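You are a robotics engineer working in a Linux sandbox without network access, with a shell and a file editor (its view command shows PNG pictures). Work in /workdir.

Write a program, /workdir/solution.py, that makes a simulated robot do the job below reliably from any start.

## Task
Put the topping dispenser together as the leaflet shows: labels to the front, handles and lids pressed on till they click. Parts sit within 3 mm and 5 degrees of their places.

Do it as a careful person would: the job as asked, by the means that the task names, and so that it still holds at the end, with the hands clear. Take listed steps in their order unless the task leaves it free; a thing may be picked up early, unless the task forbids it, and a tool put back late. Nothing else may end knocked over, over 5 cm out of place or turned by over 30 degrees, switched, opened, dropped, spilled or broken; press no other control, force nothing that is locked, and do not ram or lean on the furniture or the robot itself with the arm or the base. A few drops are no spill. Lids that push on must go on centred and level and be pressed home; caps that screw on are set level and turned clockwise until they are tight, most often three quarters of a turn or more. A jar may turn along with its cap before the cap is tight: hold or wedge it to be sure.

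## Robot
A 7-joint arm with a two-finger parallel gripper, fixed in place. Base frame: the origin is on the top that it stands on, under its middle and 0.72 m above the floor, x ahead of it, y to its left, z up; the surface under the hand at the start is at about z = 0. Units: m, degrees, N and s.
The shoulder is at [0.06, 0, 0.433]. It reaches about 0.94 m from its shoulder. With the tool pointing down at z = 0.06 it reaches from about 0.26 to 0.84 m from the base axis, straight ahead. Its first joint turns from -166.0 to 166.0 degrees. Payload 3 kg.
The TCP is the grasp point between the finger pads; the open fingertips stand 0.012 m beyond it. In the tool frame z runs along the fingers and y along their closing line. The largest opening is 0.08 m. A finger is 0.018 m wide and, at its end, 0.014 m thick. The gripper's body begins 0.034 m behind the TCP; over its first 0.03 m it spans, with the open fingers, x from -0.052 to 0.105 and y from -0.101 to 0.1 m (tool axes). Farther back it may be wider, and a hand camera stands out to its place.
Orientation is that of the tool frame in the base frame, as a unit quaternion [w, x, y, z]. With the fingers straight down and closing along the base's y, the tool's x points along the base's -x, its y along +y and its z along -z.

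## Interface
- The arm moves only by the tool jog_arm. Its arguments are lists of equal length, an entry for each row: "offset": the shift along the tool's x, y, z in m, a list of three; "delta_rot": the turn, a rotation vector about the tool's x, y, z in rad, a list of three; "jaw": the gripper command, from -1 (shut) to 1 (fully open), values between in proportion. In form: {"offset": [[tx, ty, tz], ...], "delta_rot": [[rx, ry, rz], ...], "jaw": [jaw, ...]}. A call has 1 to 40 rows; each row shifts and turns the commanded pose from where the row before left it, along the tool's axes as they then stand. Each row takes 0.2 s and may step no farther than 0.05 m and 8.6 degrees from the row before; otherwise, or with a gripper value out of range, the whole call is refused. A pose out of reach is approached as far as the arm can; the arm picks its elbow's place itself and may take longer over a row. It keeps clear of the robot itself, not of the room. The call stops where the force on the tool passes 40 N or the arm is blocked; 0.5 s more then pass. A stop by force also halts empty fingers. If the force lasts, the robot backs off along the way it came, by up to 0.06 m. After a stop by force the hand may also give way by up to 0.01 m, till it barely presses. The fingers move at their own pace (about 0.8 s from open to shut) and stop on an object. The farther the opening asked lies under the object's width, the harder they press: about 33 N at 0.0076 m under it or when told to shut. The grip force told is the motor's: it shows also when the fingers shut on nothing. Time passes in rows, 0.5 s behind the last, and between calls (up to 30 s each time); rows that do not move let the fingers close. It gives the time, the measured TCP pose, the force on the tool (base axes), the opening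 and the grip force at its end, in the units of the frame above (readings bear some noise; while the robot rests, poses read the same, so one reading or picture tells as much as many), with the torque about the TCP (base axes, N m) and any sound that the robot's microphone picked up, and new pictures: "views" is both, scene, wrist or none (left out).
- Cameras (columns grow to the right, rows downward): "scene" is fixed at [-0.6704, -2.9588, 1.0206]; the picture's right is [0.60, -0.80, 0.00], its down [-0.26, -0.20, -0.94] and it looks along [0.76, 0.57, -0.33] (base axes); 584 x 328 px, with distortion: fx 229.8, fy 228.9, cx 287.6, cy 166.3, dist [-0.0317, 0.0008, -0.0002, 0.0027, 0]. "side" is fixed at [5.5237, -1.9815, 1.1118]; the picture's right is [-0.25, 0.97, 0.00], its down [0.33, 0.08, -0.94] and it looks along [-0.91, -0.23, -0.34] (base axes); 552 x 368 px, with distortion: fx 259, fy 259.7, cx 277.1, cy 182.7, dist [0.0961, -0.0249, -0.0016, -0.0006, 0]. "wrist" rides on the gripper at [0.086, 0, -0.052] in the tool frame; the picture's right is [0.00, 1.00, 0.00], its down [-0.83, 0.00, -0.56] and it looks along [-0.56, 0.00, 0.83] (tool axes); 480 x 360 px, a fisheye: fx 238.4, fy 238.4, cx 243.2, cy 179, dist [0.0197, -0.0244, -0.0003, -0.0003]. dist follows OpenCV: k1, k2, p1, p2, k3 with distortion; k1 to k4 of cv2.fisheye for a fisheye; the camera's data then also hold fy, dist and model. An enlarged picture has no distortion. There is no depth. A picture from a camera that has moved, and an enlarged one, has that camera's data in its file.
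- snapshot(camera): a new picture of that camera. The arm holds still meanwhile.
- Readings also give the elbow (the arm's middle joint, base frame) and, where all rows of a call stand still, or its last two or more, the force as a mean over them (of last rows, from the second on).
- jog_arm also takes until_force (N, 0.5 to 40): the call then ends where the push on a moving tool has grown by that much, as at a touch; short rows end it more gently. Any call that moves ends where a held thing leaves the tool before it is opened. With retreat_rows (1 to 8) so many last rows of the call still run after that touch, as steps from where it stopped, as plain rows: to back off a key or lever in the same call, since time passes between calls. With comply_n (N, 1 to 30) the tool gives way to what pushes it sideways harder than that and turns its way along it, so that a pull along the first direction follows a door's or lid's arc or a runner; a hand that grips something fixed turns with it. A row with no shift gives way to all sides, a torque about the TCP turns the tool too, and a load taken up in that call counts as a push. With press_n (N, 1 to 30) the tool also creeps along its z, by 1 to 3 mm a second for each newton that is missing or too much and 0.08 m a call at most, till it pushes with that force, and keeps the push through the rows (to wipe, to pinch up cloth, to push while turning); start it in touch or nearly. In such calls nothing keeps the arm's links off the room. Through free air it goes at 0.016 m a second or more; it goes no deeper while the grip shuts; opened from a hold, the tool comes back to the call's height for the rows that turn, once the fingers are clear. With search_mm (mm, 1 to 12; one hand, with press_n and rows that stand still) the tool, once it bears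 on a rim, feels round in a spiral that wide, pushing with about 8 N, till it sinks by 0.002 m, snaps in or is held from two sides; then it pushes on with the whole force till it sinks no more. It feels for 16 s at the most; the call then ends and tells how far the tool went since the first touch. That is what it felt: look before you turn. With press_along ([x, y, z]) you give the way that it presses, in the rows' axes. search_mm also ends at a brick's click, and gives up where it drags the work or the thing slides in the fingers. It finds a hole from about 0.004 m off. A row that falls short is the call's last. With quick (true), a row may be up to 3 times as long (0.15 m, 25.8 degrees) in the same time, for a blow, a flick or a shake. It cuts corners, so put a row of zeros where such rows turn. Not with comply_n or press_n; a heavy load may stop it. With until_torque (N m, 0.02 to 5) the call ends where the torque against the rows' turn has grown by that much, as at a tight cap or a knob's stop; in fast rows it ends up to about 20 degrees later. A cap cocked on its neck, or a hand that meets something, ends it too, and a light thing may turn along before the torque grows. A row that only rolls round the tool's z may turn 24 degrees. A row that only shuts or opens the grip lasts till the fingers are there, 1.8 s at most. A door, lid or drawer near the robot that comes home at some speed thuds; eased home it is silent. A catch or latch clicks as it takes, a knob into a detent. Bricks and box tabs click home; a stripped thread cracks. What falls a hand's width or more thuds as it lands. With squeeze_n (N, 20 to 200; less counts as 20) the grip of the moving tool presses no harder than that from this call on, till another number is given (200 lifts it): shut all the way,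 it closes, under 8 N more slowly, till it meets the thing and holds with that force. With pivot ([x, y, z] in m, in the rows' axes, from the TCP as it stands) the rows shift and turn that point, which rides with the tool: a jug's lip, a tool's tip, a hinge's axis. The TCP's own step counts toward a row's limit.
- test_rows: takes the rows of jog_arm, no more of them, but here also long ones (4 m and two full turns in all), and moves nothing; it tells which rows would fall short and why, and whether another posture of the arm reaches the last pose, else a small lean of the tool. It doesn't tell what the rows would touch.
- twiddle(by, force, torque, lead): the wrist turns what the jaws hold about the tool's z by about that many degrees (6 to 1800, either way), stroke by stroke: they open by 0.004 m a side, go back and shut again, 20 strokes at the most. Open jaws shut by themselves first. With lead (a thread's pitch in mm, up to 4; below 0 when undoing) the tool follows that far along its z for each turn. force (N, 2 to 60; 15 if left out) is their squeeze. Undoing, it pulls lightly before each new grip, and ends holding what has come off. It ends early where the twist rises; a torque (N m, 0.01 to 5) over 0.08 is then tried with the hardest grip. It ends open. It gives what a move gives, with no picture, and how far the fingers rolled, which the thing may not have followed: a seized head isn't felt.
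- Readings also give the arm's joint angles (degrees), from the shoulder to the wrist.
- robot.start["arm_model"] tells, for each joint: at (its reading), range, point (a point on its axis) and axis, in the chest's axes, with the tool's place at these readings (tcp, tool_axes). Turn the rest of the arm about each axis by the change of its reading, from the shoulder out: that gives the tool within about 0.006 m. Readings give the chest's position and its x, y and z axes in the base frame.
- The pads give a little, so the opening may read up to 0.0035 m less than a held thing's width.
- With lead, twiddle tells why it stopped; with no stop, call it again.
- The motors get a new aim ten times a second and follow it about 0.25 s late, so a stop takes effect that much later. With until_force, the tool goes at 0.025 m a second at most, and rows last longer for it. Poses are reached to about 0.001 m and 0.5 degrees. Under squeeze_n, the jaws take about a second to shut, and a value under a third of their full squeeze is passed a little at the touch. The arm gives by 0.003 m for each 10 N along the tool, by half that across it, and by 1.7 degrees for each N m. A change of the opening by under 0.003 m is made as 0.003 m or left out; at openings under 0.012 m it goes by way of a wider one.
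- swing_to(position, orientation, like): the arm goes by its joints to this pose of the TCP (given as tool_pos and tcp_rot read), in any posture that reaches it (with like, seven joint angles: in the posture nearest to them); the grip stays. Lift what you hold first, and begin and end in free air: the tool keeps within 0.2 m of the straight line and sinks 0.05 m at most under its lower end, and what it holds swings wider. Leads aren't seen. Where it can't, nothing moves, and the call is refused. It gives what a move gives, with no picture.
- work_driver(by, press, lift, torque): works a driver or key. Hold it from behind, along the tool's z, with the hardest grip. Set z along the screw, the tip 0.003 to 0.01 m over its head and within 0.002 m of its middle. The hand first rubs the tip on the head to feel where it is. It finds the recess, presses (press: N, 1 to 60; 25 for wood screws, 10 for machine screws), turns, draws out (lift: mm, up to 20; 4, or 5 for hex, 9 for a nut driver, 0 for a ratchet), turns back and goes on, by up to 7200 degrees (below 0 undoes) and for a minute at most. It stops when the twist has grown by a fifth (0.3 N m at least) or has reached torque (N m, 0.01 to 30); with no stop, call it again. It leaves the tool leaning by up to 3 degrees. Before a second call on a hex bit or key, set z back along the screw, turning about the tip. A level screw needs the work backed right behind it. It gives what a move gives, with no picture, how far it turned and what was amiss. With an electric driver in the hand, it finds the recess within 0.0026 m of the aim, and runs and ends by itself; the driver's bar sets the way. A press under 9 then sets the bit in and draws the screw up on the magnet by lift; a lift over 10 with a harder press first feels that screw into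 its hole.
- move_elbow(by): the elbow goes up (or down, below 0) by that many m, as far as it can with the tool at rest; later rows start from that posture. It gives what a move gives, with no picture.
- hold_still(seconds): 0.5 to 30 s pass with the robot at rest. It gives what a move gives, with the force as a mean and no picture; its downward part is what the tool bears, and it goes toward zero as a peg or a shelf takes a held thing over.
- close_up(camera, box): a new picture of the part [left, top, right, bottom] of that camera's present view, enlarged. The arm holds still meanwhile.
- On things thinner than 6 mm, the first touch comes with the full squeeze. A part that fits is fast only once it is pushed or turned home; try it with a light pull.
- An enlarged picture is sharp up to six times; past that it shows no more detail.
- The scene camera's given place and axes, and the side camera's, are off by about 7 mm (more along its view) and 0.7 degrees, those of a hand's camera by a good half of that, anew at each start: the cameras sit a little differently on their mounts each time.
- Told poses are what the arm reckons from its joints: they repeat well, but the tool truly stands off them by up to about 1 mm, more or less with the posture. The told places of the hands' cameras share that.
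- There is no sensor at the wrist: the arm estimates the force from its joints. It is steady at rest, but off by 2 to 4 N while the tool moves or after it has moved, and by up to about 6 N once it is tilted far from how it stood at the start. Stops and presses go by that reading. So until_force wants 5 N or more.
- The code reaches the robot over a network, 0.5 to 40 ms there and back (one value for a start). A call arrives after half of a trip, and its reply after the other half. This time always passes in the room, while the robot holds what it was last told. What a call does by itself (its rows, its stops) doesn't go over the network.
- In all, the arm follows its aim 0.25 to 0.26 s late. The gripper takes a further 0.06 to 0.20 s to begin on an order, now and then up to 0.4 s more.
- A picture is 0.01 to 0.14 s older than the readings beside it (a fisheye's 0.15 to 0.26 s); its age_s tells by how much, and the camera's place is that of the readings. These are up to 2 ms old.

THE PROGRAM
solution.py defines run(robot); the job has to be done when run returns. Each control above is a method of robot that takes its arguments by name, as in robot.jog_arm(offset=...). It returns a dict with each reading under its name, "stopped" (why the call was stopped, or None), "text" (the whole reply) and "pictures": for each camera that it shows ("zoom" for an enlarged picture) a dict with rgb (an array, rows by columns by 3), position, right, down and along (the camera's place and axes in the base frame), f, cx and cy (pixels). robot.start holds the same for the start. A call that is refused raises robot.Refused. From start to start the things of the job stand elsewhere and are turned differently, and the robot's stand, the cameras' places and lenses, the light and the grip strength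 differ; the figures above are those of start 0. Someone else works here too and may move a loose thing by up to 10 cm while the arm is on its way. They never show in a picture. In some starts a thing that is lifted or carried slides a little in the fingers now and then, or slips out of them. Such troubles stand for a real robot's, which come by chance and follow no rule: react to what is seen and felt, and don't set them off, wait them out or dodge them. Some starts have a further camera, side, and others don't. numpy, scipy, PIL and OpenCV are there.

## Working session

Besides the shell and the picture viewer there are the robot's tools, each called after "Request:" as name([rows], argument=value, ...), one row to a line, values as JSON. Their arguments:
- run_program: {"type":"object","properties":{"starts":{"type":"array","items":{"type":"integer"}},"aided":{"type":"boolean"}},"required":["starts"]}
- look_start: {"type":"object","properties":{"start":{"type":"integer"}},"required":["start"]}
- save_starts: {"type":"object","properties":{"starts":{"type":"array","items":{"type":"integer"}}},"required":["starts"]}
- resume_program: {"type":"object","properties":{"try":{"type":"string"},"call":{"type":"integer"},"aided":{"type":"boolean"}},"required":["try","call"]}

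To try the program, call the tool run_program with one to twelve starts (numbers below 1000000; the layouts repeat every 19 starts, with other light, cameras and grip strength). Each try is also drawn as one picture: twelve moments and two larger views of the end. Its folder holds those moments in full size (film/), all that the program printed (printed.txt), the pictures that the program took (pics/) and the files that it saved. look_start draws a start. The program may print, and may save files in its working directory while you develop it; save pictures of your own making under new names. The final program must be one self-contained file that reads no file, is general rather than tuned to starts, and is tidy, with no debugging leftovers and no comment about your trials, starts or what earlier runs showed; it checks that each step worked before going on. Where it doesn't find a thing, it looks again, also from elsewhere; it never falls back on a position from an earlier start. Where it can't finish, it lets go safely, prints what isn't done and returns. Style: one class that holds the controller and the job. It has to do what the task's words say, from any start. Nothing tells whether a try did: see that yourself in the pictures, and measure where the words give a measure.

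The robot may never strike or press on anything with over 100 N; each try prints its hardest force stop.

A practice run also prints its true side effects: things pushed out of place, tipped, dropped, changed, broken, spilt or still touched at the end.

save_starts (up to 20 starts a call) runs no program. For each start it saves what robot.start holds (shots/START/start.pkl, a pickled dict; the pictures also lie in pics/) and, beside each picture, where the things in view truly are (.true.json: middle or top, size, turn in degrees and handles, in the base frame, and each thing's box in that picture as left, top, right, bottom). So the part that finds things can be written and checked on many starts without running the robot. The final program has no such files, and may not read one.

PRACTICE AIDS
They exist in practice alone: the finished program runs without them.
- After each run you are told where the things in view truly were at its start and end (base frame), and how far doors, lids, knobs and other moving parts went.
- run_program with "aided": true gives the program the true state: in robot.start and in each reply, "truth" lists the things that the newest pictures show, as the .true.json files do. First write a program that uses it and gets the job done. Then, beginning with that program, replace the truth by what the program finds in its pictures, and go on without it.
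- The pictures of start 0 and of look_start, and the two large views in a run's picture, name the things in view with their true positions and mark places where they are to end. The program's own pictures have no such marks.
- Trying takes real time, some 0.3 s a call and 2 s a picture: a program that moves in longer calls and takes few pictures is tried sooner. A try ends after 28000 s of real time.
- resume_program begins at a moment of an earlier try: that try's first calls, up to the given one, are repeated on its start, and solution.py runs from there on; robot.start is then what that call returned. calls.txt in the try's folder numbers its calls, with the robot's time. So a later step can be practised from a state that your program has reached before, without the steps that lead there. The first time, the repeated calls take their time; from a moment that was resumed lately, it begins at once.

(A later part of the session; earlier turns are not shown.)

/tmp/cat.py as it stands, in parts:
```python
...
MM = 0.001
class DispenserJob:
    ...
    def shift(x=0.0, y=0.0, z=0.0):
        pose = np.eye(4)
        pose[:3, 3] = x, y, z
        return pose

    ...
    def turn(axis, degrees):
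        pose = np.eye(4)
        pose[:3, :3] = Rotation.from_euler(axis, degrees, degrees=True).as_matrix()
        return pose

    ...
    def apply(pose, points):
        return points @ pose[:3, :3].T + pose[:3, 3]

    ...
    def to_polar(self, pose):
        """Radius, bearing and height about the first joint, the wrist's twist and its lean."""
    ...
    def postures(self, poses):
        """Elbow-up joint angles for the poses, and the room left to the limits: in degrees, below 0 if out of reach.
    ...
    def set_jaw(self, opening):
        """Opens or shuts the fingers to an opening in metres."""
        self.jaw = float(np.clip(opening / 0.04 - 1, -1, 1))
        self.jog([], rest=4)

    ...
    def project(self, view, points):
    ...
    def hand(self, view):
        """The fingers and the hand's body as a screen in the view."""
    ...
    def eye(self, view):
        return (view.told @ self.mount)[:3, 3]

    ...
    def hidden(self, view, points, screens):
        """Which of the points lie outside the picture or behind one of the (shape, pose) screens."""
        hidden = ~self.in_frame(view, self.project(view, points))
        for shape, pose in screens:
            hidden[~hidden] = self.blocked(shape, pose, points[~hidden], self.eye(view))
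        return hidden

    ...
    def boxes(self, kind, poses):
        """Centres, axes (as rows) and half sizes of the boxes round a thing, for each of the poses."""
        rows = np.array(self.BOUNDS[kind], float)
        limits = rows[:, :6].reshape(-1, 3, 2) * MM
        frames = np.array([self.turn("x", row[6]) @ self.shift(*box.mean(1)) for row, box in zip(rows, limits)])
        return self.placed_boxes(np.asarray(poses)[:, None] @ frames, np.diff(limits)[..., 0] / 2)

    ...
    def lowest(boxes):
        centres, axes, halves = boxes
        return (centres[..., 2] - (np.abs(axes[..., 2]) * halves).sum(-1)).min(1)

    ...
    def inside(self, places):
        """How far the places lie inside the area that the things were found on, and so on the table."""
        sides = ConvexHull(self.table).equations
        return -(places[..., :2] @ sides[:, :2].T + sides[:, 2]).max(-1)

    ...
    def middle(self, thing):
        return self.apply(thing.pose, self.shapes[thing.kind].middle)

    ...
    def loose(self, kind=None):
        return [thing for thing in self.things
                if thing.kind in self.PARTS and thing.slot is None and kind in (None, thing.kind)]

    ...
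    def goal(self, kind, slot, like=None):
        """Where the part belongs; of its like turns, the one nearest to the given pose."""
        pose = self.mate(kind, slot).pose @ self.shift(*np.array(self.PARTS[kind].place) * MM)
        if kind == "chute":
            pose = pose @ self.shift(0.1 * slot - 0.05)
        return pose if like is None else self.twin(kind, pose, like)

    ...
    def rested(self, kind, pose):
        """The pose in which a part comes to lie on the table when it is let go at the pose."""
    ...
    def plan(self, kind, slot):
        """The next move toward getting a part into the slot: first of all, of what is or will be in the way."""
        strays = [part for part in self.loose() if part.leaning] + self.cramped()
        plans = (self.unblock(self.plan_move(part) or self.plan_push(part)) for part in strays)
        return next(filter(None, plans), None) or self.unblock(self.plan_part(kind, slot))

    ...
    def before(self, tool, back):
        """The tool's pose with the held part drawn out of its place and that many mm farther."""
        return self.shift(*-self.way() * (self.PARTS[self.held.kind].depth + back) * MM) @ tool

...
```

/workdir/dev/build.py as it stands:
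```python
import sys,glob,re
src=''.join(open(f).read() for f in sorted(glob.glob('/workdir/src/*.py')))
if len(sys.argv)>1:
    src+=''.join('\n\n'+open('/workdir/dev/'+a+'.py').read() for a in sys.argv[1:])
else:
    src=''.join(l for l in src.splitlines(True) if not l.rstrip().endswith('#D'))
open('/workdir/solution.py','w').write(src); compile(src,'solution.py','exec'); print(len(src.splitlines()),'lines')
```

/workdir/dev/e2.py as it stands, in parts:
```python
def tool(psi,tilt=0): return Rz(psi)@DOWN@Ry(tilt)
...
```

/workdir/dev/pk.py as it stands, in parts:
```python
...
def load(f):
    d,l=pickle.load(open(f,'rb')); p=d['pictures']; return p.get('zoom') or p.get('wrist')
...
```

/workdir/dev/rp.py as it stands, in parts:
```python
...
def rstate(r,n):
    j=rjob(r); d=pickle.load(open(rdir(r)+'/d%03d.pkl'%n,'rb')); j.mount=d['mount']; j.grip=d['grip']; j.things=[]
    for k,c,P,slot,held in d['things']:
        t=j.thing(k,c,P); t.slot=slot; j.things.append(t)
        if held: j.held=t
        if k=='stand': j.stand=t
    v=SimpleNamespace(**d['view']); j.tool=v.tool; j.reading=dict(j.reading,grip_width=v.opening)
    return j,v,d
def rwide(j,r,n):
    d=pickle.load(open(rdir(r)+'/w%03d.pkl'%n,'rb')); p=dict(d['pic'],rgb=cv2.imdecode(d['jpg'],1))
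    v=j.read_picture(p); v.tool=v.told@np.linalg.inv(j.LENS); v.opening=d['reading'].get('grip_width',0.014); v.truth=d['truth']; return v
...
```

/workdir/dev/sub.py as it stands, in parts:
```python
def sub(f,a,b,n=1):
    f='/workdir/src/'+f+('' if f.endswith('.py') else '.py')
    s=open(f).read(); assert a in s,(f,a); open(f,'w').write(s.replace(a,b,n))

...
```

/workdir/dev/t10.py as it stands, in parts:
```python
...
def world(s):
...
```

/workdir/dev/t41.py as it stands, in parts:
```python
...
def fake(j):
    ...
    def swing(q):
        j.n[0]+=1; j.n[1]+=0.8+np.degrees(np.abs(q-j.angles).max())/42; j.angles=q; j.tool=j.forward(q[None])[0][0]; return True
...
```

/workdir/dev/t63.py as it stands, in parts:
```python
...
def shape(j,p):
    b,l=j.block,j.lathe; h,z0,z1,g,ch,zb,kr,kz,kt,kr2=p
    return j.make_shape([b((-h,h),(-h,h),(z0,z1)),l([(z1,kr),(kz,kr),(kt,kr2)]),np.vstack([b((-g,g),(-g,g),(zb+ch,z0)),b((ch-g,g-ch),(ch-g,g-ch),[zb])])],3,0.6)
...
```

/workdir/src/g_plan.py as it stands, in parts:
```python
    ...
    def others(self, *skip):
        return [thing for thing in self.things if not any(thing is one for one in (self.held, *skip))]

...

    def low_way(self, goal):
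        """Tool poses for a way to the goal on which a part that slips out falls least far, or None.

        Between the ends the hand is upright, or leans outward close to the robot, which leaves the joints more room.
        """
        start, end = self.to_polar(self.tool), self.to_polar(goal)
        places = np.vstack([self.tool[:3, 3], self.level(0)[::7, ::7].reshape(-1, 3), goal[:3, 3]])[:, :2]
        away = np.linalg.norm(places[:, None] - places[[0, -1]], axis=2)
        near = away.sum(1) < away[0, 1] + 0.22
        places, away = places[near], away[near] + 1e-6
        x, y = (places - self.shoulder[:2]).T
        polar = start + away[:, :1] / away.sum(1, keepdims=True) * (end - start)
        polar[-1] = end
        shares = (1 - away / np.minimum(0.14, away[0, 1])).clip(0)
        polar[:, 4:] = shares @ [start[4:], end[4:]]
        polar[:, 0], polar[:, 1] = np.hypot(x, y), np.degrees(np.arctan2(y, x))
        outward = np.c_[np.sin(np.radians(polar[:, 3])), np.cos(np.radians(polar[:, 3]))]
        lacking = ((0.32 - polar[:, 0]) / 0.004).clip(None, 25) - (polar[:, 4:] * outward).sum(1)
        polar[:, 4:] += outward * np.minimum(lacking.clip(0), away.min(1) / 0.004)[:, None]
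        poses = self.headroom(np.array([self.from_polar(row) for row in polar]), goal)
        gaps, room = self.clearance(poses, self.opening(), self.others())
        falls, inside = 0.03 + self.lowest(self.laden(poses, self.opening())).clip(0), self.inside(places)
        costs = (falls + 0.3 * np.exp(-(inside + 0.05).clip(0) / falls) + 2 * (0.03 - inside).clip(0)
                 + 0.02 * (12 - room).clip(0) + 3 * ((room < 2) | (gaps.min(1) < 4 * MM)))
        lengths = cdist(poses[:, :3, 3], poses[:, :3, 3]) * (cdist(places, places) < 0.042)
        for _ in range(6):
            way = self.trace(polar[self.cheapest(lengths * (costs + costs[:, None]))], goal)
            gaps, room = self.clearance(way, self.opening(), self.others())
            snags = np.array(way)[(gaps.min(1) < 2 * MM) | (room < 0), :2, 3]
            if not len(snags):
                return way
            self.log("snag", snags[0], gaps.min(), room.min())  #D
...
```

View /tmp/a.png

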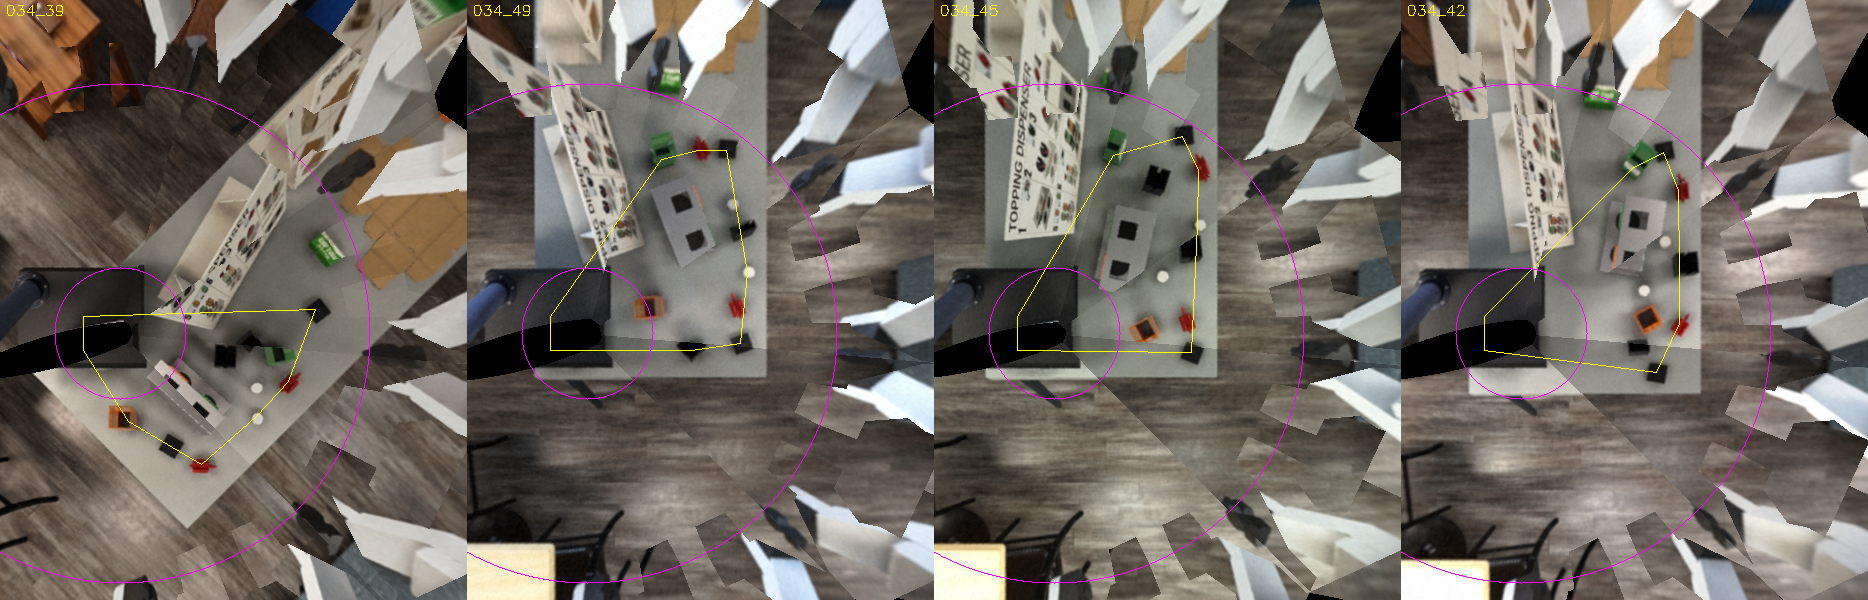

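```bash
cd /workdir; cat > dev/slides.py <<'E'
import glob,re,sys,numpy as np
for d in sorted(sum([glob.glob('/workdir/runs/%s_start*'%r) for r in sys.argv[1:]],[])):
    try: L=open(d+'/log.txt').read().splitlines()
    except: continue
    out=[]; t0=0
    for l in L:
        w=l.split()
        if len(w)<3: continue
        if w[2]=='width': t0=float(w[1])
        if w[2]=='DROPPED': out.append('DROP-%s'%w[3])
        if w[2]=='grip' and w[3]!='hidden':
            m=re.findall(r'\[([^\]]*)\]',l); a=np.array(m[0].split(),float); b=np.array(m[1].split(),float)
            ag=float(w[4]); bt=float(l.split(']')[1].split()[0]); x=b if bt>ag+0.06 else a
            if np.abs(x[[0,2]]).max()>3 or abs(x[4])>6: out.append('%s(%.0f,%.0f,%.0fdeg)'%(w[3],x[0],x[2],x[4]))
    print(d.split('/')[-1],' '.join(out))
E
python3 dev/slides.py 034 030 029 028 027 026 025 024
```

```text
024_start0 
024_start1 DROP-chute
024_start15 
024_start16 DROP-wheel wheel(-4,2,-0deg) DROP-handle DROP-hopper DROP-lid lid(-3,6,-2deg)
024_start17 
024_start18 wheel(-0,4,-1deg) DROP-wheel wheel(4,-0,-3deg) wheel(-7,1,2deg)
024_start4 handle(-3,2,-1deg) hopper(-8,19,-1deg) hopper(-11,8,-21deg)
024_start6 
024_start7 
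024_start8 wheel(0,3,-1deg)
025_start17 
026_start0 
026_start1 wheel(1,4,-2deg) hopper(-3,4,-0deg) DROP-hopper DROP-lid
026_start18 DROP-handle
026_start6 
027_start17 
028_start17 
029_start0 
029_start1 DROP-handle
029_start18 DROP-wheel DROP-hopper
029_start2 
029_start3 
029_start5 DROP-chute wheel(5,1,-2deg)
029_start6 
029_start9 DROP-wheel
030_start26 DROP-chute chute(-9,24,-0deg)
030_start29 DROP-chute DROP-chute DROP-chute DROP-chute chute(-15,15,-2deg) chute(-10,30,-1deg) chute(-4,32,-13deg) chute(-0,30,-0deg) wheel(1,-7,12deg) wheel(5,-12,20deg) wheel(1,-6,10deg) wheel(3,-8,16deg) wheel(4,4,-1deg) wheel(0,7,13deg) wheel(-0,-5,-8deg) wheel(-0,-4,6deg) wheel(-7,-9,-20deg) wheel(3,-2,-0deg) wheel(1,-6,-9deg) wheel(-2,-7,-13deg) wheel(1,-9,-14deg) DROP-wheel
030_start30 DROP-chute DROP-chute DROP-chute DROP-hopper DROP-chute DROP-chute
030_start31 DROP-chute DROP-chute
030_start33 DROP-chute DROP-wheel DROP-hopper DROP-wheel DROP-wheel DROP-wheel
030_start36 DROP-wheel DROP-handle DROP-handle DROP-handle DROP-handle DROP-hopper
034_start38 DROP-wheel DROP-handle DROP-handle DROP-handle DROP-handle lid(-4,7,-0deg) lid(3,1,4deg)
034_start39 DROP-handle DROP-hopper DROP-hopper DROP-hopper
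034_start40 
034_start41 
034_start42 DROP-handle
034_start43 DROP-lid
034_start44 
034_start45 lid(-1,7,1deg) lid(-3,-3,-2deg) lid(1,4,7deg)
034_start46 
034_start47 
034_start48 
034_start49 DROP-handle
```

```bash
cd /workdir/dev; export OMP_NUM_THREADS=1; cat sub.py; sed -n 1,40p t10.py; tail -30 ../runs/034_start49/printed.txt | cut -c1-220
```

```text
def sub(f,a,b,n=1):
    f='/workdir/src/'+f+('' if f.endswith('.py') else '.py')
    s=open(f).read(); assert a in s,(f,a); open(f,'w').write(s.replace(a,b,n))

import re
def rep(f,name,new):
    p='/workdir/src/'+f+'.py'; s=open(p).read()
    m=re.search(r'(    @\w+\n)?    def %s\(.*?(?=\n\n    (?:@|def |# -)|\n\n\ndef |\Z)'%name,s,re.S); assert m,name
    tail='\n' if m.end()==len(s) else ''
    open(p,'w').write(s[:m.start()]+new.strip('\n')+tail+s[m.end():])
from off import *
import pickle
D=load()
LEAF={7:(0.041,0.52,85),14:(0.033,0.474,85),16:(0.031,0.468,84),17:(0.074,0.525,93),2:(0.05,0.46,90),11:(0.03,0.46,90),13:(0.03,0.46,90),15:(0.06,0.47,90)}
Job.find_label=lambda self,h:True
def world(s):
    d=D[s]; j=job(d)
    for t in d['truth']:
        k=KIND.get(t['name'])
        if not k: continue
        P=tpose(j,t)
        if k=='handle': P=P@j.shift(z=0.01)@j.turn('x',-90)
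        j.things.append(j.thing(k,t['name'].split()[0],P))
        if k=='stand': j.stand=j.things[-1]
    if not any(t.kind=='leaflet' for t in j.things): j.things.append(j.thing('leaflet',None,j.shift(*LEAF[s][:2])@j.turn('z',LEAF[s][2])))
    return j
if __name__=='__main__':
  for s in D:
    j=world(s); placed={}; out=[]; t0=time.time()
    for k,spec in j.PARTS.items():
        for slot in (0,1):
            mate=j.stand.pose@j.shift(0.1*slot-0.05) if k=='chute' else placed[spec.onto,slot].pose
            goal=mate@j.shift(*np.array(spec.place)*MM)
            c=[t for t in j.things if t.kind==k and t.slot is None and (k!='hopper' or t.colour==('green','orange')[slot])]
            if k=='handle':
                p=c[0]; gs=j.grasps(k,j.shift(0.5,0,0.016),(-30,-20,-10,0,10,20,30)); cs=j.seat_strain(p,goal,gs)[0].min(1)+[abs(g.tilt)/2 for g in gs]; g,cost=gs[cs.argmin()],cs.min()
            else:
                pl=[j.plan_direct(p,goal) for p in c]; i=np.argmin([x[1] for x in pl]); p=c[i]; g,cost=pl[i]
            out.append('%s %s/%.0f'%(k[:2],g.tilt if g else '-',cost))
            p.pose=goal; p.slot=slot; placed[k,slot]=p
    print(s,' | '.join(out),'%.0fs'%(time.time()-t0))
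Stopped: no handle is to be seen
Not fitted: right handle, left hopper, right hopper, left lid, right lid
```

```bash
cd /workdir/dev; export OMP_NUM_THREADS=1; cat > t70.py <<'E'
# plot carry paths to the slots, top-down
from t41 import *
ims=[]
for s in [int(a) for a in sys.argv[1:]]:
    j=world(s); j.things=[t for t in j.things if t.pose[2,3]>-0.5]; fake(j)
    j.table+=[j.middle(t)[:2] for t in j.loose()]+list(j.apply(j.stand.pose,j.shapes['stand'].corners)[:,:2])
    im=np.full((470,400,3),255,np.uint8); P=lambda p:(int((p[0]+0.1)/0.002),int((0.6-p[1])/0.002))
    from scipy.spatial import ConvexHull
    cv2.polylines(im,[np.array([P(p) for p in np.array(j.table)[ConvexHull(j.table).vertices]])],True,(0,180,180))
    cv2.polylines(im,[np.array([P(p) for p in j.apply(j.stand.pose,np.array([[-105,-40,0],[105,-40,0],[105,63,0],[-105,63,0]])*MM)])],True,(0,0,0))
    cv2.circle(im,P((0.06,0)),135,(255,0,255)); cv2.putText(im,str(s),(5,15),0,0.5,(0,0,0)); rows=0
    for k in j.PARTS:
        for slot in sorted((0,1),key=lambda sl:j.to_polar(j.stand.pose@j.shift(0.1*sl-0.05)@j.DOWN)[0]):
            for n in range(6):
                p=j.plan(k,slot)
                if p is None or p.grasp is None: part=j.loose(k)[0]; part.pose=j.goal(k,slot); part.slot=slot; break
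                T=p.part.pose@np.linalg.inv(p.grasp.grip); j.set_jaw(p.grasp.opening); j.swing(j.postures([j.shift(z=0.02)@T])[0][0])
                j.held,j.grip,j.width=p.part,p.grasp.grip,p.grasp.width
                if p.slot is not None:
                    w=j.low_way(j.before(p.tool,p.standoff))
                    if w is None: print(s,k,'none')
                    else:
                        rows+=len(w); col={'chute':(0,0,0),'wheel':(0,0,255),'handle':(160,160,160),'hopper':(0,170,0),'lid':(255,0,0)}[k]
                        for t in w: cv2.circle(im,P((t@j.grip)[:2,3]),1+2*int(j.lowest(j.boxes(k,[t@j.grip]))[0]>0.09),col,-1)
                j.held=None
                if p.slot is None: p.part.pose=j.rested(p.part.kind,p.tool@p.grasp.grip); p.part.new=False
                else: p.part.pose=j.goal(k,slot); p.part.slot=slot; break
    cv2.putText(im,'rows %d'%rows,(5,35),0,0.5,(0,0,0)); ims.append(im)
cv2.imwrite(os.environ.get('O','/tmp/a.png'),np.hstack(ims))
E
time O=/tmp/b1.png python3 t70.py 1 11 7 4
python3 - <<'E'
from sub import *
sub('g_plan','''        costs = (falls + 0.3 * np.exp(-(inside + 0.05).clip(0) / falls) + 2 * (0.03 - inside).clip(0)
                 + 0.02''','''        costs = (falls + self.spill(places, falls) + 2 * (0.03 - inside).clip(0)
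                 + 0.02''')
sub('g_plan','''    def low_way(self''','''    def spill(self, places, falls):
        """The risk that a part that falls so far at each of the places is lost: it may
        bounce off the dispenser, and roll over the table's edge or up to the robot."""
        axes = self.stand.pose[:2, :2]
        ways = (places - self.stand.pose[:2, 3]) @ axes
        ways[:, 0] -= ways[:, 0].clip(-0.05, 0.05)
        ends = places + ways @ axes.T * (1.3 * falls / (np.linalg.norm(ways, axis=1) + MM))[:, None]
        return (0.2 * np.exp(-(self.inside(places) + 0.05).clip(0) / falls) + ((-0.05 - self.inside(ends)) / 0.15).clip(0, 1)
                + falls * ((0.27 - np.linalg.norm(ends - self.shoulder[:2], axis=1)) / 0.04).clip(0, 3))

    def low_way(self''')
sub('g_plan','away[0, 1] + 0.22','away[0, 1] + 0.3')
E
python3 build.py dbg; cd /workdir/dev; time O=/tmp/b2.png python3 t70.py 1 11 7 4; python3 -c "
import cv2,numpy as np; cv2.imwrite('/tmp/a.png',np.vstack([cv2.imread('/tmp/b1.png'),cv2.imread('/tmp/b2.png')]))"
```

```text
2206 lines
real	0m48.577s
user	0m47.790s
sys	0m0.736s

real	0m50.187s
user	0m49.475s
sys	0m0.700s
```

View /tmp/a.png

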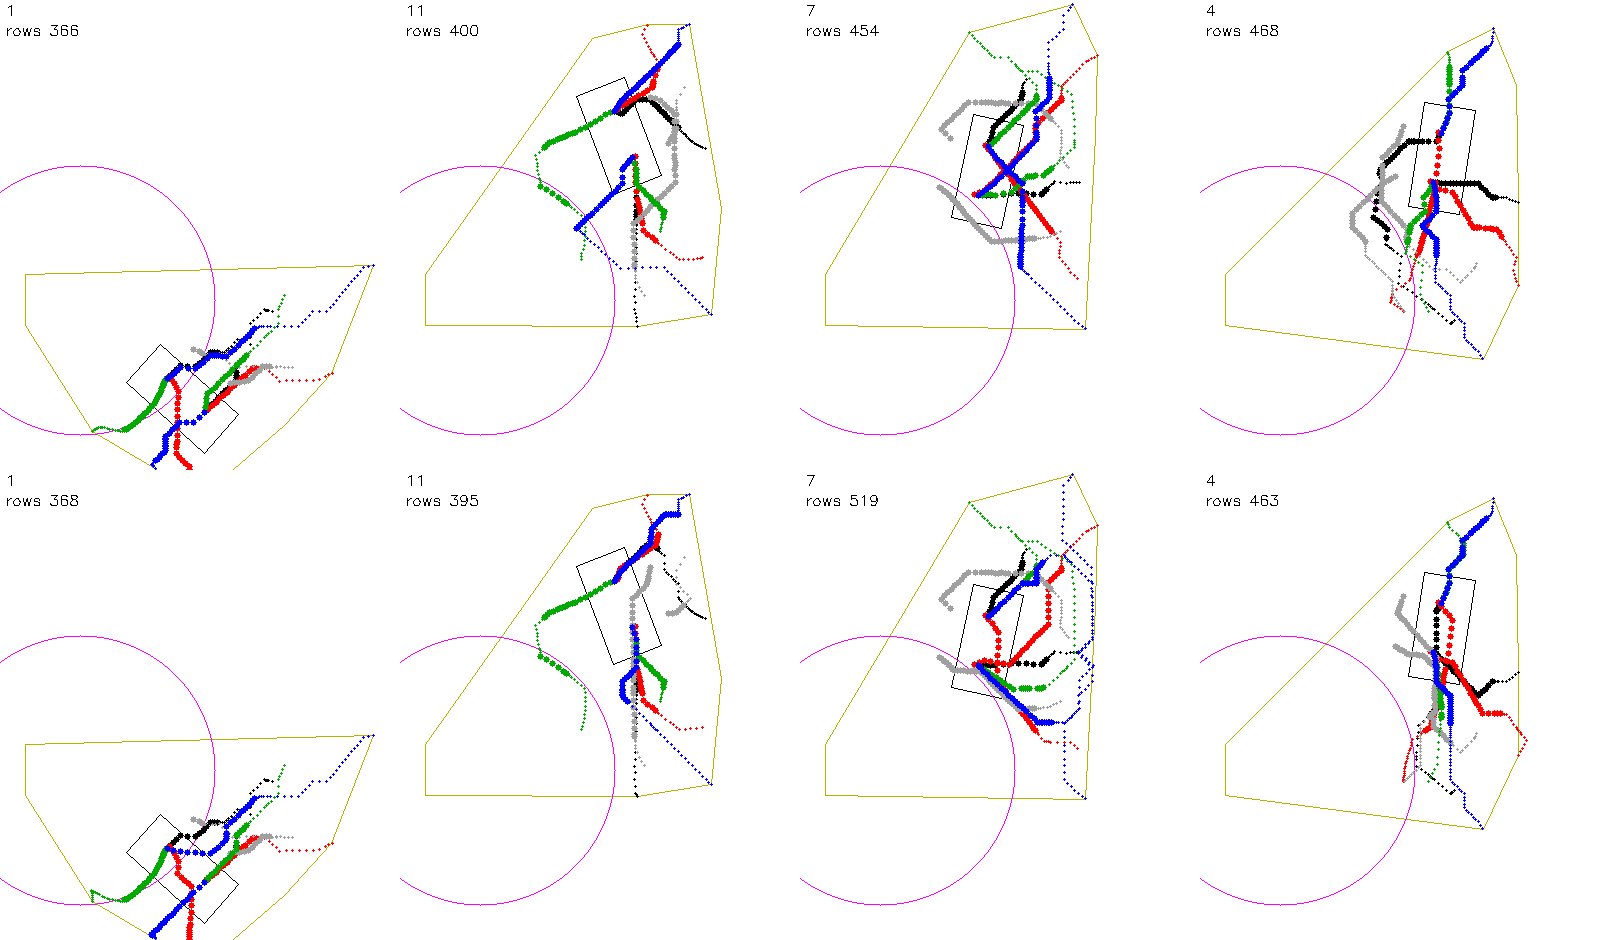

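```bash
cd /workdir/dev; export OMP_NUM_THREADS=1; cat rp.py | head -40; ls ../runs | grep -E "^03[0-4]" | tr '\n' ' '; for d in ../runs/03[0124]_*; do [ -f $d/w006.pkl ] && echo -n "$(basename $d):$(( ${d##*start} % 19 )) "; done
```

```text
from off import *
import json,pickle
def rdir(r): return glob.glob('/workdir/runs/%s_start%s'%tuple(r.split('_')))[0]
def rjob(r): return Job(SimpleNamespace(start=pickle.load(open(rdir(r)+'/start.pkl','rb'))))
def rviews(j,r,cam='wrist'):
    out=[]
    for f in sorted(glob.glob(rdir(r)+'/pics/*_%s.json'%cam)):
        p=json.load(open(f)); p['rgb']=cv2.imread(f[:-4]+'png')[:,:,::-1].copy()
        v=j.read_picture(p); v.tool=v.told@np.linalg.inv(j.LENS); v.opening=0.08; v.name=f.split('/')[-1]; out.append(v)
    return out
def rstate(r,n):
    j=rjob(r); d=pickle.load(open(rdir(r)+'/d%03d.pkl'%n,'rb')); j.mount=d['mount']; j.grip=d['grip']; j.things=[]
    for k,c,P,slot,held in d['things']:
        t=j.thing(k,c,P); t.slot=slot; j.things.append(t)
        if held: j.held=t
        if k=='stand': j.stand=t
    v=SimpleNamespace(**d['view']); j.tool=v.tool; j.reading=dict(j.reading,grip_width=v.opening)
    return j,v,d
def rwide(j,r,n):
    d=pickle.load(open(rdir(r)+'/w%03d.pkl'%n,'rb')); p=dict(d['pic'],rgb=cv2.imdecode(d['jpg'],1))
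    v=j.read_picture(p); v.tool=v.told@np.linalg.inv(j.LENS); v.opening=d['reading'].get('grip_width',0.014); v.truth=d['truth']; return v
def tdist(j,kind,pose,truth):
    c=j.apply(pose,j.shapes[kind].middle); ts=[t for t in truth if KIND.get(t['name'])==kind]
    if not ts: return 'T-'
    t=min(ts,key=lambda t:np.linalg.norm(t['centre']-c)); ax=pose[:3,1 if kind in('wheel','handle') else 2]
    return 'T%s t%s/%.0f'%(((c-t['centre'])*1000).round(),t['tilt'],np.degrees(np.arccos(ax[2])))
030_start26 030_start29 030_start30 030_start31 030_start33 030_start36 031_start26 031_start29 031_start30 031_start31 031_start33 031_start37 032_start19 032_start20 032_start21 032_start22 032_start23 032_start24 032_start25 032_start27 033_start1000 033_start1001 033_start1002 034_start38 034_start39 034_start40 034_start41 034_start42 034_start43 034_start44 034_start45 034_start46 034_start47 034_start48 034_start49 030_start26:7 030_start29:10 030_start30:11 030_start31:12 030_start33:14 030_start36:17 031_start26:7 031_start29:10 031_start30:11 031_start31:12 031_start33:14 031_start37:18 032_start19:0 032_start20:1 032_start21:2 032_start22:3 032_start23:4 032_start24:5 032_start25:6 032_start27:8 034_start38:0 034_start39:1 034_start40:2 034_start41:3 034_start42:4 034_start43:5 034_start44:6 034_start45:7 034_start46:8 034_start47:9 034_start48:10 034_start49:11 
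```

```bash
cd /workdir/dev; export OMP_NUM_THREADS=1; cat > top2.py <<'E'
from rp import *
ims=[]
for r in sys.argv[1:]:
    j,_,d=rstate(r,3); views=[rwide(j,r,n) for n in range(1,7)]
    xs,ys=np.arange(-0.2,1.0,0.004),np.arange(0.8,-0.6,-0.004); cells=np.dstack([*np.meshgrid(xs,ys),np.zeros((len(ys),len(xs)))])
    best=np.full(cells.shape[:2],9.); out=np.zeros(cells.shape,np.uint8)
    for v in views[1:]:
        px=j.project(v,cells); ok=~j.hidden(v,cells.reshape(-1,3),j.hand(v)).reshape(best.shape)
        dist=np.linalg.norm(cells-j.eye(v),axis=2); m=ok&(dist<best); best[m]=dist[m]
        out[m]=cv2.remap(v.rgb,px[...,0].astype('f'),px[...,1].astype('f'),1)[m]
    P=lambda p:(int((p[0]+0.2)/0.004),int((0.8-p[1])/0.004))
    for x in np.arange(0,1,0.2):
        for y in np.arange(-0.4,0.8,0.2): cv2.circle(out,P((x,y)),2 if abs(x)+abs(y)<1e-6 else 1,(255,255,0),-1)
    cv2.putText(out,str(int(r.split('_')[1])%19),(5,20),0,0.7,(255,255,0),2); ims.append(out)
ims+=[ims[0]*0]*(-len(ims)%6)
cv2.imwrite('/tmp/a.png',np.vstack([np.hstack(ims[i:i+6]) for i in range(0,len(ims),6)])[:,:,::-1])
E
python3 top2.py 034_{38..49} 030_31 030_33 030_36 031_37
```

```text
(no output)
```

View /tmp/a.png

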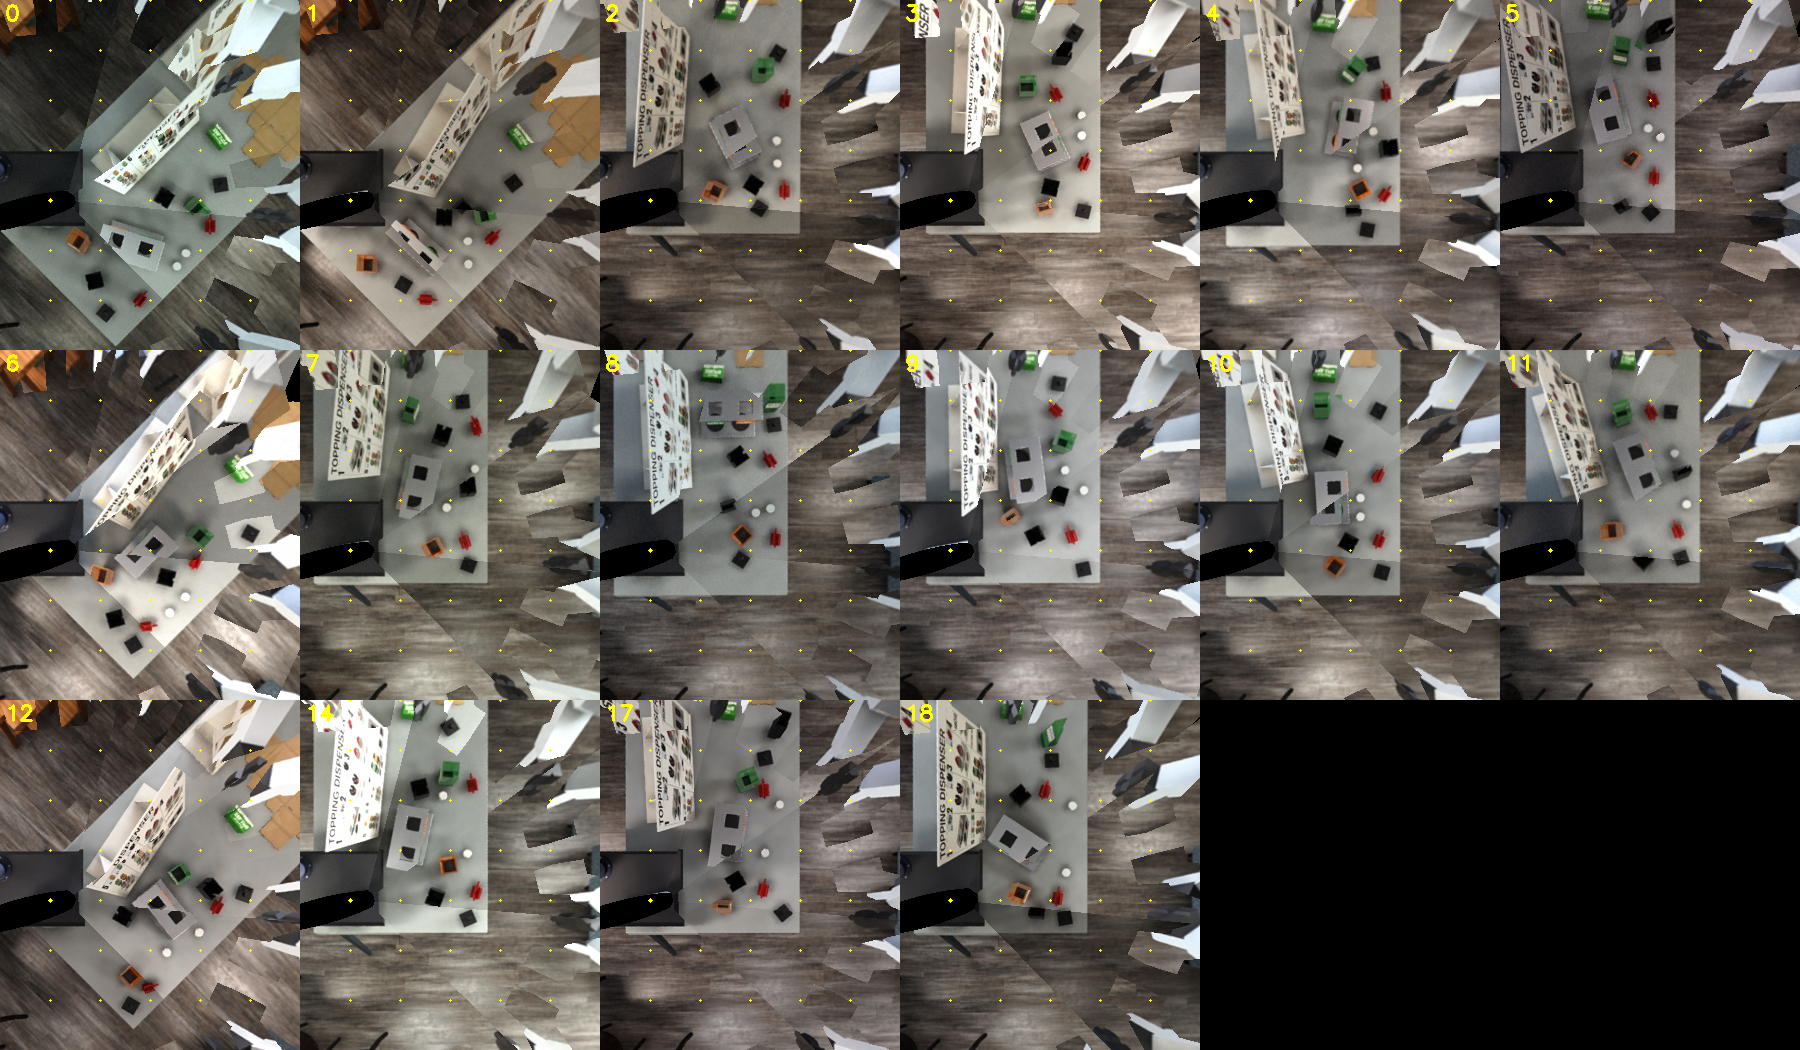

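```bash
cd /workdir/dev; export OMP_NUM_THREADS=1; cat > drop.py <<'E'
# own drop model: where does a part end that slips at each row of the planned carries?
from t41 import *
import mujoco, collections
TAB={2:(.6,-.13),3:(.6,-.13),4:(.6,-.18),5:(.5,-.13),7:(.55,-.13),8:(.55,-.18),9:(.6,-.13),10:(.6,-.18),11:(.6,-.13),14:(.55,-.13),17:(.6,-.13),18:(.55,-.13),0:(.265,-.58,45),1:(.26,-.58,45),6:(.335,-.51,45),12:(.335,-.51,45)}
BOX={'stand':[(-105,105,-63,63,0,8),(-105,105,55,63,8,97),(-105,105,-39.5,-20,97,104.5),(-105,105,25,63,97,104.5),(-105,-72.5,-20,25,97,104.5),(-27.5,27.5,-20,25,97,104.5),(72.5,105,-20,25,97,104.5)],
 'robot':[(-260,88,-126,216,0,101)],
 'chute':[(-28,-25,-28,28,28,84),(25,28,-28,28,28,84),(-28,-4.4,-28,-25,28,84),(4.4,28,-28,-25,28,84),(-28,-4.4,25,28,28,84),(4.4,28,25,28,28,84),(-28,28,-28,28,28,31),(-5,5,-28,-25,28,49),(-5,5,25,28,28,49),(-22,22,-22,22,18,28),(-17,17,-17,17,0,18)],
 'hopper':[(-28,-25,-28,28,10,95),(25,28,-28,28,10,95),(-28,28,-28,-25,10,95),(-28,28,25,28,10,95),(-24.6,24.6,-24.6,24.6,0,10)],
 'lid':[(-28,28,-28,28,6.4,10),(-24.6,24.6,-24.6,24.6,0,6.4)]}
def geoms(k):
    g=['<geom type="box" pos="%f %f %f" size="%f %f %f"/>'%(*(np.reshape(b,(3,2)).mean(1)*MM),*(np.diff(np.reshape(b,(3,2)))[:,0]*MM/2)) for b in BOX.get(k,[])]
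    if k=='lid': g+=['<geom type="cylinder" pos="0 0 .018" size=".009 .008"/>']
    if k=='handle': g+=['<geom type="cylinder" fromto="0 -.01 0 0 .01 0" size=".016"/>']
    if k=='wheel': g+=['<geom type="cylinder" fromto="0 -.039 0 0 .039 0" size=".004"/>']+['<geom type="box" pos="0 .007 0" size=".02 .0225 .0008" euler="0 %d 0"/>'%a for a in (0,60,120)]
    if k=='leaflet': g+=['<geom type="box" pos="0 -.016 .132" size=".21 .003 .153" euler="-30 0 0"/>']
    return ''.join(g)
def pq(P): x,y,z,w=Rotation.from_matrix(P[:3,:3]).as_quat(); return [*P[:3,3],w,x,y,z]
def scene(j,s):
    t=TAB[s]; T=j.shift(t[0],t[1])@j.turn('z',-45 if len(t)>2 else 0)@j.shift(-0.35,1,-0.02)
    b=lambda P,g,free='':'<body pos="%f %f %f" quat="%f %f %f %f">'%tuple(pq(P))+free+g+'</body>'
    x='<mujoco><option timestep="0.002" cone="elliptic" impratio="5"/><default><geom condim="%s" friction="%s 0.003 %s" solref="%s 1"/></default><worldbody>'%tuple(os.environ.get('M','6,0.7,0.00005,0.006').split(','))
    x+=b(np.eye(4),geoms(j.held.kind),'<freejoint/>')+b(T,'<geom type="box" size=".35 1 .02"/>')
    x+=''.join(b(t.pose,geoms(t.kind)) for t in j.others())+'</worldbody></mujoco>'
    m=mujoco.MjModel.from_xml_string(x); return m,mujoco.MjData(m)
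RG=np.random.default_rng(1)
def fall(j,m,d,P,v):
    mujoco.mj_resetData(m,d); d.qpos[:]=pq(P); d.qvel[:3]=v+RG.normal(0,0.015,3); d.qvel[3:]=RG.normal(0,1.0,3)
    for n in range(20):
        mujoco.mj_step(m,d,100)
        if d.qpos[2]<-0.1: return 'floor',d.xipos[1].copy()
        if n>1 and np.abs(d.qvel[:3]).max()<0.003: break
    c=d.xipos[1].copy(); l=j.apply(np.linalg.inv(j.stand.pose),c)
    if abs(l[0])<0.095 and -0.035<l[1]<0.06 and l[2]<0.07: return 'under',c
    if np.linalg.norm(c[:2]-j.shoulder[:2])<0.22: return 'robot',c
    if np.linalg.norm(c[:2]-j.shoulder[:2])>0.8: return 'far',c
    return 'top' if c[2]>0.09 else 'ok',c
def carries(s):
    j=world(s); j.things=[t for t in j.things if t.pose[2,3]>-0.5]; fake(j)
    j.table+=[j.middle(t)[:2] for t in j.loose()]+list(j.apply(j.stand.pose,j.shapes['stand'].corners)[:,:2])
    for k in j.PARTS:
        for slot in sorted((0,1),key=lambda sl:j.to_polar(j.stand.pose@j.shift(0.1*sl-0.05)@j.DOWN)[0]):
            for n in range(6):
                p=j.plan(k,slot)
                if p is None or p.grasp is None: part=j.loose(k)[0]; part.pose=j.goal(k,slot); part.slot=slot; break
                T=p.part.pose@np.linalg.inv(p.grasp.grip); j.set_jaw(p.grasp.opening); j.swing(j.postures([j.shift(z=0.02)@T])[0][0])
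                j.held,j.grip,j.width=p.part,p.grasp.grip,p.grasp.width
                yield j,p,(j.shift(z=0.03)@p.tool if p.slot is None else j.before(p.tool,p.standoff))
                j.held=None
                if p.slot is None: p.part.pose=j.rested(p.part.kind,p.tool@p.grasp.grip); p.part.new=False
                else: p.part.pose=j.goal(k,slot); p.part.slot=slot; break
if __name__=='__main__':
    R=[]
    for s in ([int(a) for a in sys.argv[2:]] or sorted(TAB)):
        for j,p,goal in carries(s):
            w=j.low_way(goal)
            if w is None: print(s,p.part.kind,'none'); continue
            m,d=scene(j,s); w=[j.tool,*w]
            for a,b in zip(w,w[1:]):
                P=b@j.grip; o,c=fall(j,m,d,P,(b-a)[:3,3]/0.2); mid=j.apply(P,j.shapes[p.part.kind].middle)
                R.append(dict(s=s,k=p.part.kind,fit=p.slot is not None,o=o,h=j.lowest(j.boxes(p.part.kind,[P]))[0],at=mid,end=c,n=len(w)-1,inside=j.inside(mid),loc=j.apply(np.linalg.inv(j.stand.pose),mid),stand=j.stand.pose,v=(b-a)[:3,3]/0.2))
    pickle.dump(R,open(sys.argv[1],'wb'))
E
cat > dsum.py <<'E'
import pickle,sys,collections,numpy as np
for name in sys.argv[1:]:
    R=sum([pickle.load(open(f,'rb')) for f in name.split('+')],[]); S=len({r['s'] for r in R}); print(name,'rows/start %.0f'%(len(R)/S))
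    for k in ('chute','wheel','handle','hopper','lid',None):
        A=[r for r in R if k in(None,r['k'])]; c=collections.Counter(r['o'] for r in A)
        lost=[r for r in A if r['o'] in('floor','under','robot','far')]
        print('  %-7s rows %4.0f '%(k,len(A)/S),' '.join('%s %.1f'%(o,c[o]/S) for o in('floor','under','robot','far','top')),' lost %.1f%%  per-carry %.3f'%(100*len(lost)/len(A),sum(1/r['n'] for r in lost)/S))
E
cp ../src/g_plan.py /tmp/g_new.py; cp ../bak/src_ctx10/g_plan.py ../src/; python3 build.py dbg; cd /workdir/dev
(time python3 drop.py /tmp/o1.pkl 0 1 2 3 4 5 6 7 & python3 drop.py /tmp/o2.pkl 8 9 10 11 12 14 17 18; wait) 2>&1 | tail; python3 dsum.py /tmp/o1.pkl+/tmp/o2.pkl
```

```text
2196 lines
    b=lambda P,g,free='':'<body pos="%f %f %f" quat="%f %f %f %f">'%tuple(pq(P))+free+g+'</body>'
                                                                          ~~^^^
  File "/workdir/dev/drop.py", line 17, in pq
    def pq(P): x,y,z,w=Rotation.from_matrix(P[:3,:3]).as_quat(); return [*P[:3,3],w,x,y,z]
                       ^^^^^^^^
NameError: name 'Rotation' is not defined

real	0m4.458s
user	0m3.999s
sys	0m0.388sTraceback (most recent call last):
  File "/workdir/dev/dsum.py", line 3, in <module>
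    R=sum([pickle.load(open(f,'rb')) for f in name.split('+')],[]); S=len({r['s'] for r in R}); print(name,'rows/start %.0f'%(len(R)/S))
                       ~~~~^^^^^^^^
FileNotFoundError: [Errno 2] No such file or directory: '/tmp/o1.pkl'
```

```bash
cd /workdir/dev; export OMP_NUM_THREADS=1; sed -i 's/^import mujoco, collections/import mujoco, collections\nfrom scipy.spatial.transform import Rotation/' drop.py
cat > drun.sh <<'E'
#!/bin/bash
cd /workdir/dev; export OMP_NUM_THREADS=1
python3 drop.py /tmp/$1a.pkl 0 1 2 3 4 5 6 7 & python3 drop.py /tmp/$1b.pkl 8 9 10 11 12 14 17 18; wait
python3 dsum.py /tmp/$1a.pkl+/tmp/$1b.pkl
E
chmod +x drun.sh; time ./drun.sh old 2>&1 | tail
```

```text
6 handle none
/tmp/olda.pkl+/tmp/oldb.pkl rows/start 513
  chute   rows   71  floor 0.0 under 0.0 robot 1.9 far 0.0 top 16.1  lost 2.6%  per-carry 0.048
  wheel   rows   94  floor 0.0 under 0.2 robot 1.3 far 0.0 top 11.9  lost 1.7%  per-carry 0.034
  handle  rows  145  floor 2.0 under 0.1 robot 3.8 far 0.2 top 2.7  lost 4.2%  per-carry 0.136
  hopper  rows   99  floor 0.4 under 0.0 robot 5.2 far 0.0 top 11.2  lost 5.7%  per-carry 0.155
  lid     rows  103  floor 0.2 under 0.0 robot 0.9 far 0.0 top 10.9  lost 1.0%  per-carry 0.021
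  None    rows  513  floor 2.6 under 0.3 robot 13.1 far 0.2 top 52.8  lost 3.2%  per-carry 0.394
real	2m13.572s
user	4m18.065s
sys	0m0.663s
```

```bash
cd /workdir/dev; export OMP_NUM_THREADS=1; cat > ddis.py <<'E'
import pickle,sys,numpy as np
R=sum([pickle.load(open('/tmp/%s%s.pkl'%(sys.argv[1],x),'rb')) for x in 'ab'],[])
for k in ('chute','wheel','handle','hopper','lid'):
    print(k,end=': ')
    for lo,hi in ((0,.05),(.05,.1),(.1,.16),(.16,.4)):
        d=[np.linalg.norm((r['end']-r['at'])[:2]) for r in R if r['k']==k and lo<=r['h']<hi]
        if d: print('h>%.2f n%d'%(lo,len(d)),(np.percentile(d,[50,75,90])*1000).round(),end='  ')
    print()
E
python3 ddis.py old
cd ..; python3 - <<'E'
import glob,re,numpy as np
# real data: drop place vs place where it was found again
for d in sorted(glob.glob('/workdir/runs/02[4-9]_*')+glob.glob('/workdir/runs/03[0124]_*')):
    try: L=open(d+'/log.txt').read().splitlines()
    except: continue
    last=None; out=[]
    for l in L:
        w=l.split()
        if len(w)<4: continue
        if w[2]=='DROPPED':
            if last: out.append('%s %.2f ?'%(last[0][:3],last[1][2]))
            last=(w[3],np.array(re.findall(r'\[([^\]]*)\]',l)[0].split(),float))
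        elif last and w[2]=='FELL': out.append('%s %.2f in'%(last[0][:3],last[1][2])); last=None
        elif last and w[2]=='found' and last[0] in l:
            p=np.array(re.findall(r'\[([^\]]*)\]',l)[0].split(),float); out.append('%s %.2f %.0f'%(last[0][:3],last[1][2],1000*np.linalg.norm((p-last[1])[:2]))); last=None
    if last: out.append('%s %.2f LOST'%(last[0][:3],last[1][2]))
    if out: print(d.split('/')[-1].replace('start',''),' | '.join(out))
E
```

```text
chute: h>0.00 n312 [ 4.  9. 13.]  h>0.05 n220 [10. 44. 60.]  h>0.10 n598 [22. 40. 57.]  h>0.16 n7 [35. 47. 58.]  
wheel: h>0.00 n402 [ 6.  8. 12.]  h>0.05 n292 [ 7. 18. 27.]  h>0.10 n339 [14. 30. 51.]  h>0.16 n478 [31. 69. 91.]  
handle: h>0.00 n952 [11. 19. 46.]  h>0.05 n636 [15. 28. 34.]  h>0.10 n602 [29. 37. 74.]  h>0.16 n127 [ 38.  95. 342.]  
hopper: h>0.00 n535 [ 4. 10. 17.]  h>0.05 n290 [ 7. 20. 63.]  h>0.10 n242 [14. 64. 75.]  h>0.16 n520 [ 50.  86. 180.]  
lid: h>0.00 n594 [4. 5. 7.]  h>0.05 n135 [3. 5. 8.]  h>0.10 n174 [ 5.  8. 10.]  h>0.16 n746 [  9.  57. 125.]  
024_1 chu 0.13 100
024_16 whe 0.10 41 | han 0.13 207 | hop 0.03 230 | lid 0.21 6
024_18 whe 0.05 10
026_1 hop 0.17 151 | lid 0.16 23
026_18 han 0.07 125
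029_1 han 0.05 8
029_18 whe 0.15 66 | hop 0.05 64
029_5 chu 0.11 74
029_9 whe 0.14 120
030_26 chu 0.12 106
030_29 chu 0.04 9 | chu 0.13 102 | chu 0.08 111 | chu 0.09 41 | whe 0.14 LOST
030_30 chu 0.06 56 | chu 0.04 44 | chu 0.13 88 | hop 0.08 129 | chu 0.03 26 | chu 0.13 LOST
030_31 chu 0.13 121 | chu 0.13 LOST
030_33 chu 0.08 2 | whe 0.10 ? | hop 0.04 29 | whe 0.06 77 | whe 0.21 133 | whe 0.09 67
030_36 whe 0.20 107 | han 0.08 46 | han 0.05 6 | han 0.06 45 | han 0.06 13 | hop 0.10 115
031_26 chu 0.16 12 | chu 0.18 75 | chu 0.17 70 | chu 0.07 53 | whe 0.05 23
031_29 chu 0.03 45 | chu 0.17 165 | chu 0.14 2 | chu 0.16 1 | chu 0.09 49
031_30 chu 0.11 6 | han 0.15 247 | han 0.09 66 | han 0.08 26
031_31 chu 0.16 1 | chu 0.07 8 | chu 0.16 7 | han 0.07 42
031_33 chu 0.03 31 | chu 0.16 93 | chu 0.10 141 | chu 0.10 67 | chu 0.05 1 | whe 0.08 7 | han 0.09 82
031_37 whe 0.22 ? | whe 0.14 227
032_19 chu 0.16 12 | whe 0.13 39 | han 0.12 14 | hop 0.09 99 | lid 0.23 17
032_20 whe 0.24 in | han 0.08 45 | han 0.04 18 | hop 0.20 in | lid 0.30 100
032_21 chu 0.16 247 | han 0.07 34 | hop 0.20 in | lid 0.12 5
032_22 chu 0.16 106 | hop 0.09 ? | whe 0.24 3 | han 0.07 48
032_23 chu 0.08 136 | whe 0.23 133 | han 0.17 ? | hop 0.06 6
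032_24 chu 0.20 373
032_25 chu 0.16 in | chu 0.05 76 | whe 0.23 78
032_27 chu 0.16 72
034_38 whe 0.11 4 | han 0.08 26 | han 0.09 60 | han 0.04 55 | han 0.05 27
034_39 han 0.07 60 | hop 0.18 213 | hop 0.12 66 | hop 0.18 LOST
034_42 han 0.10 10
034_43 lid 0.03 11
034_49 han 0.13 128
```

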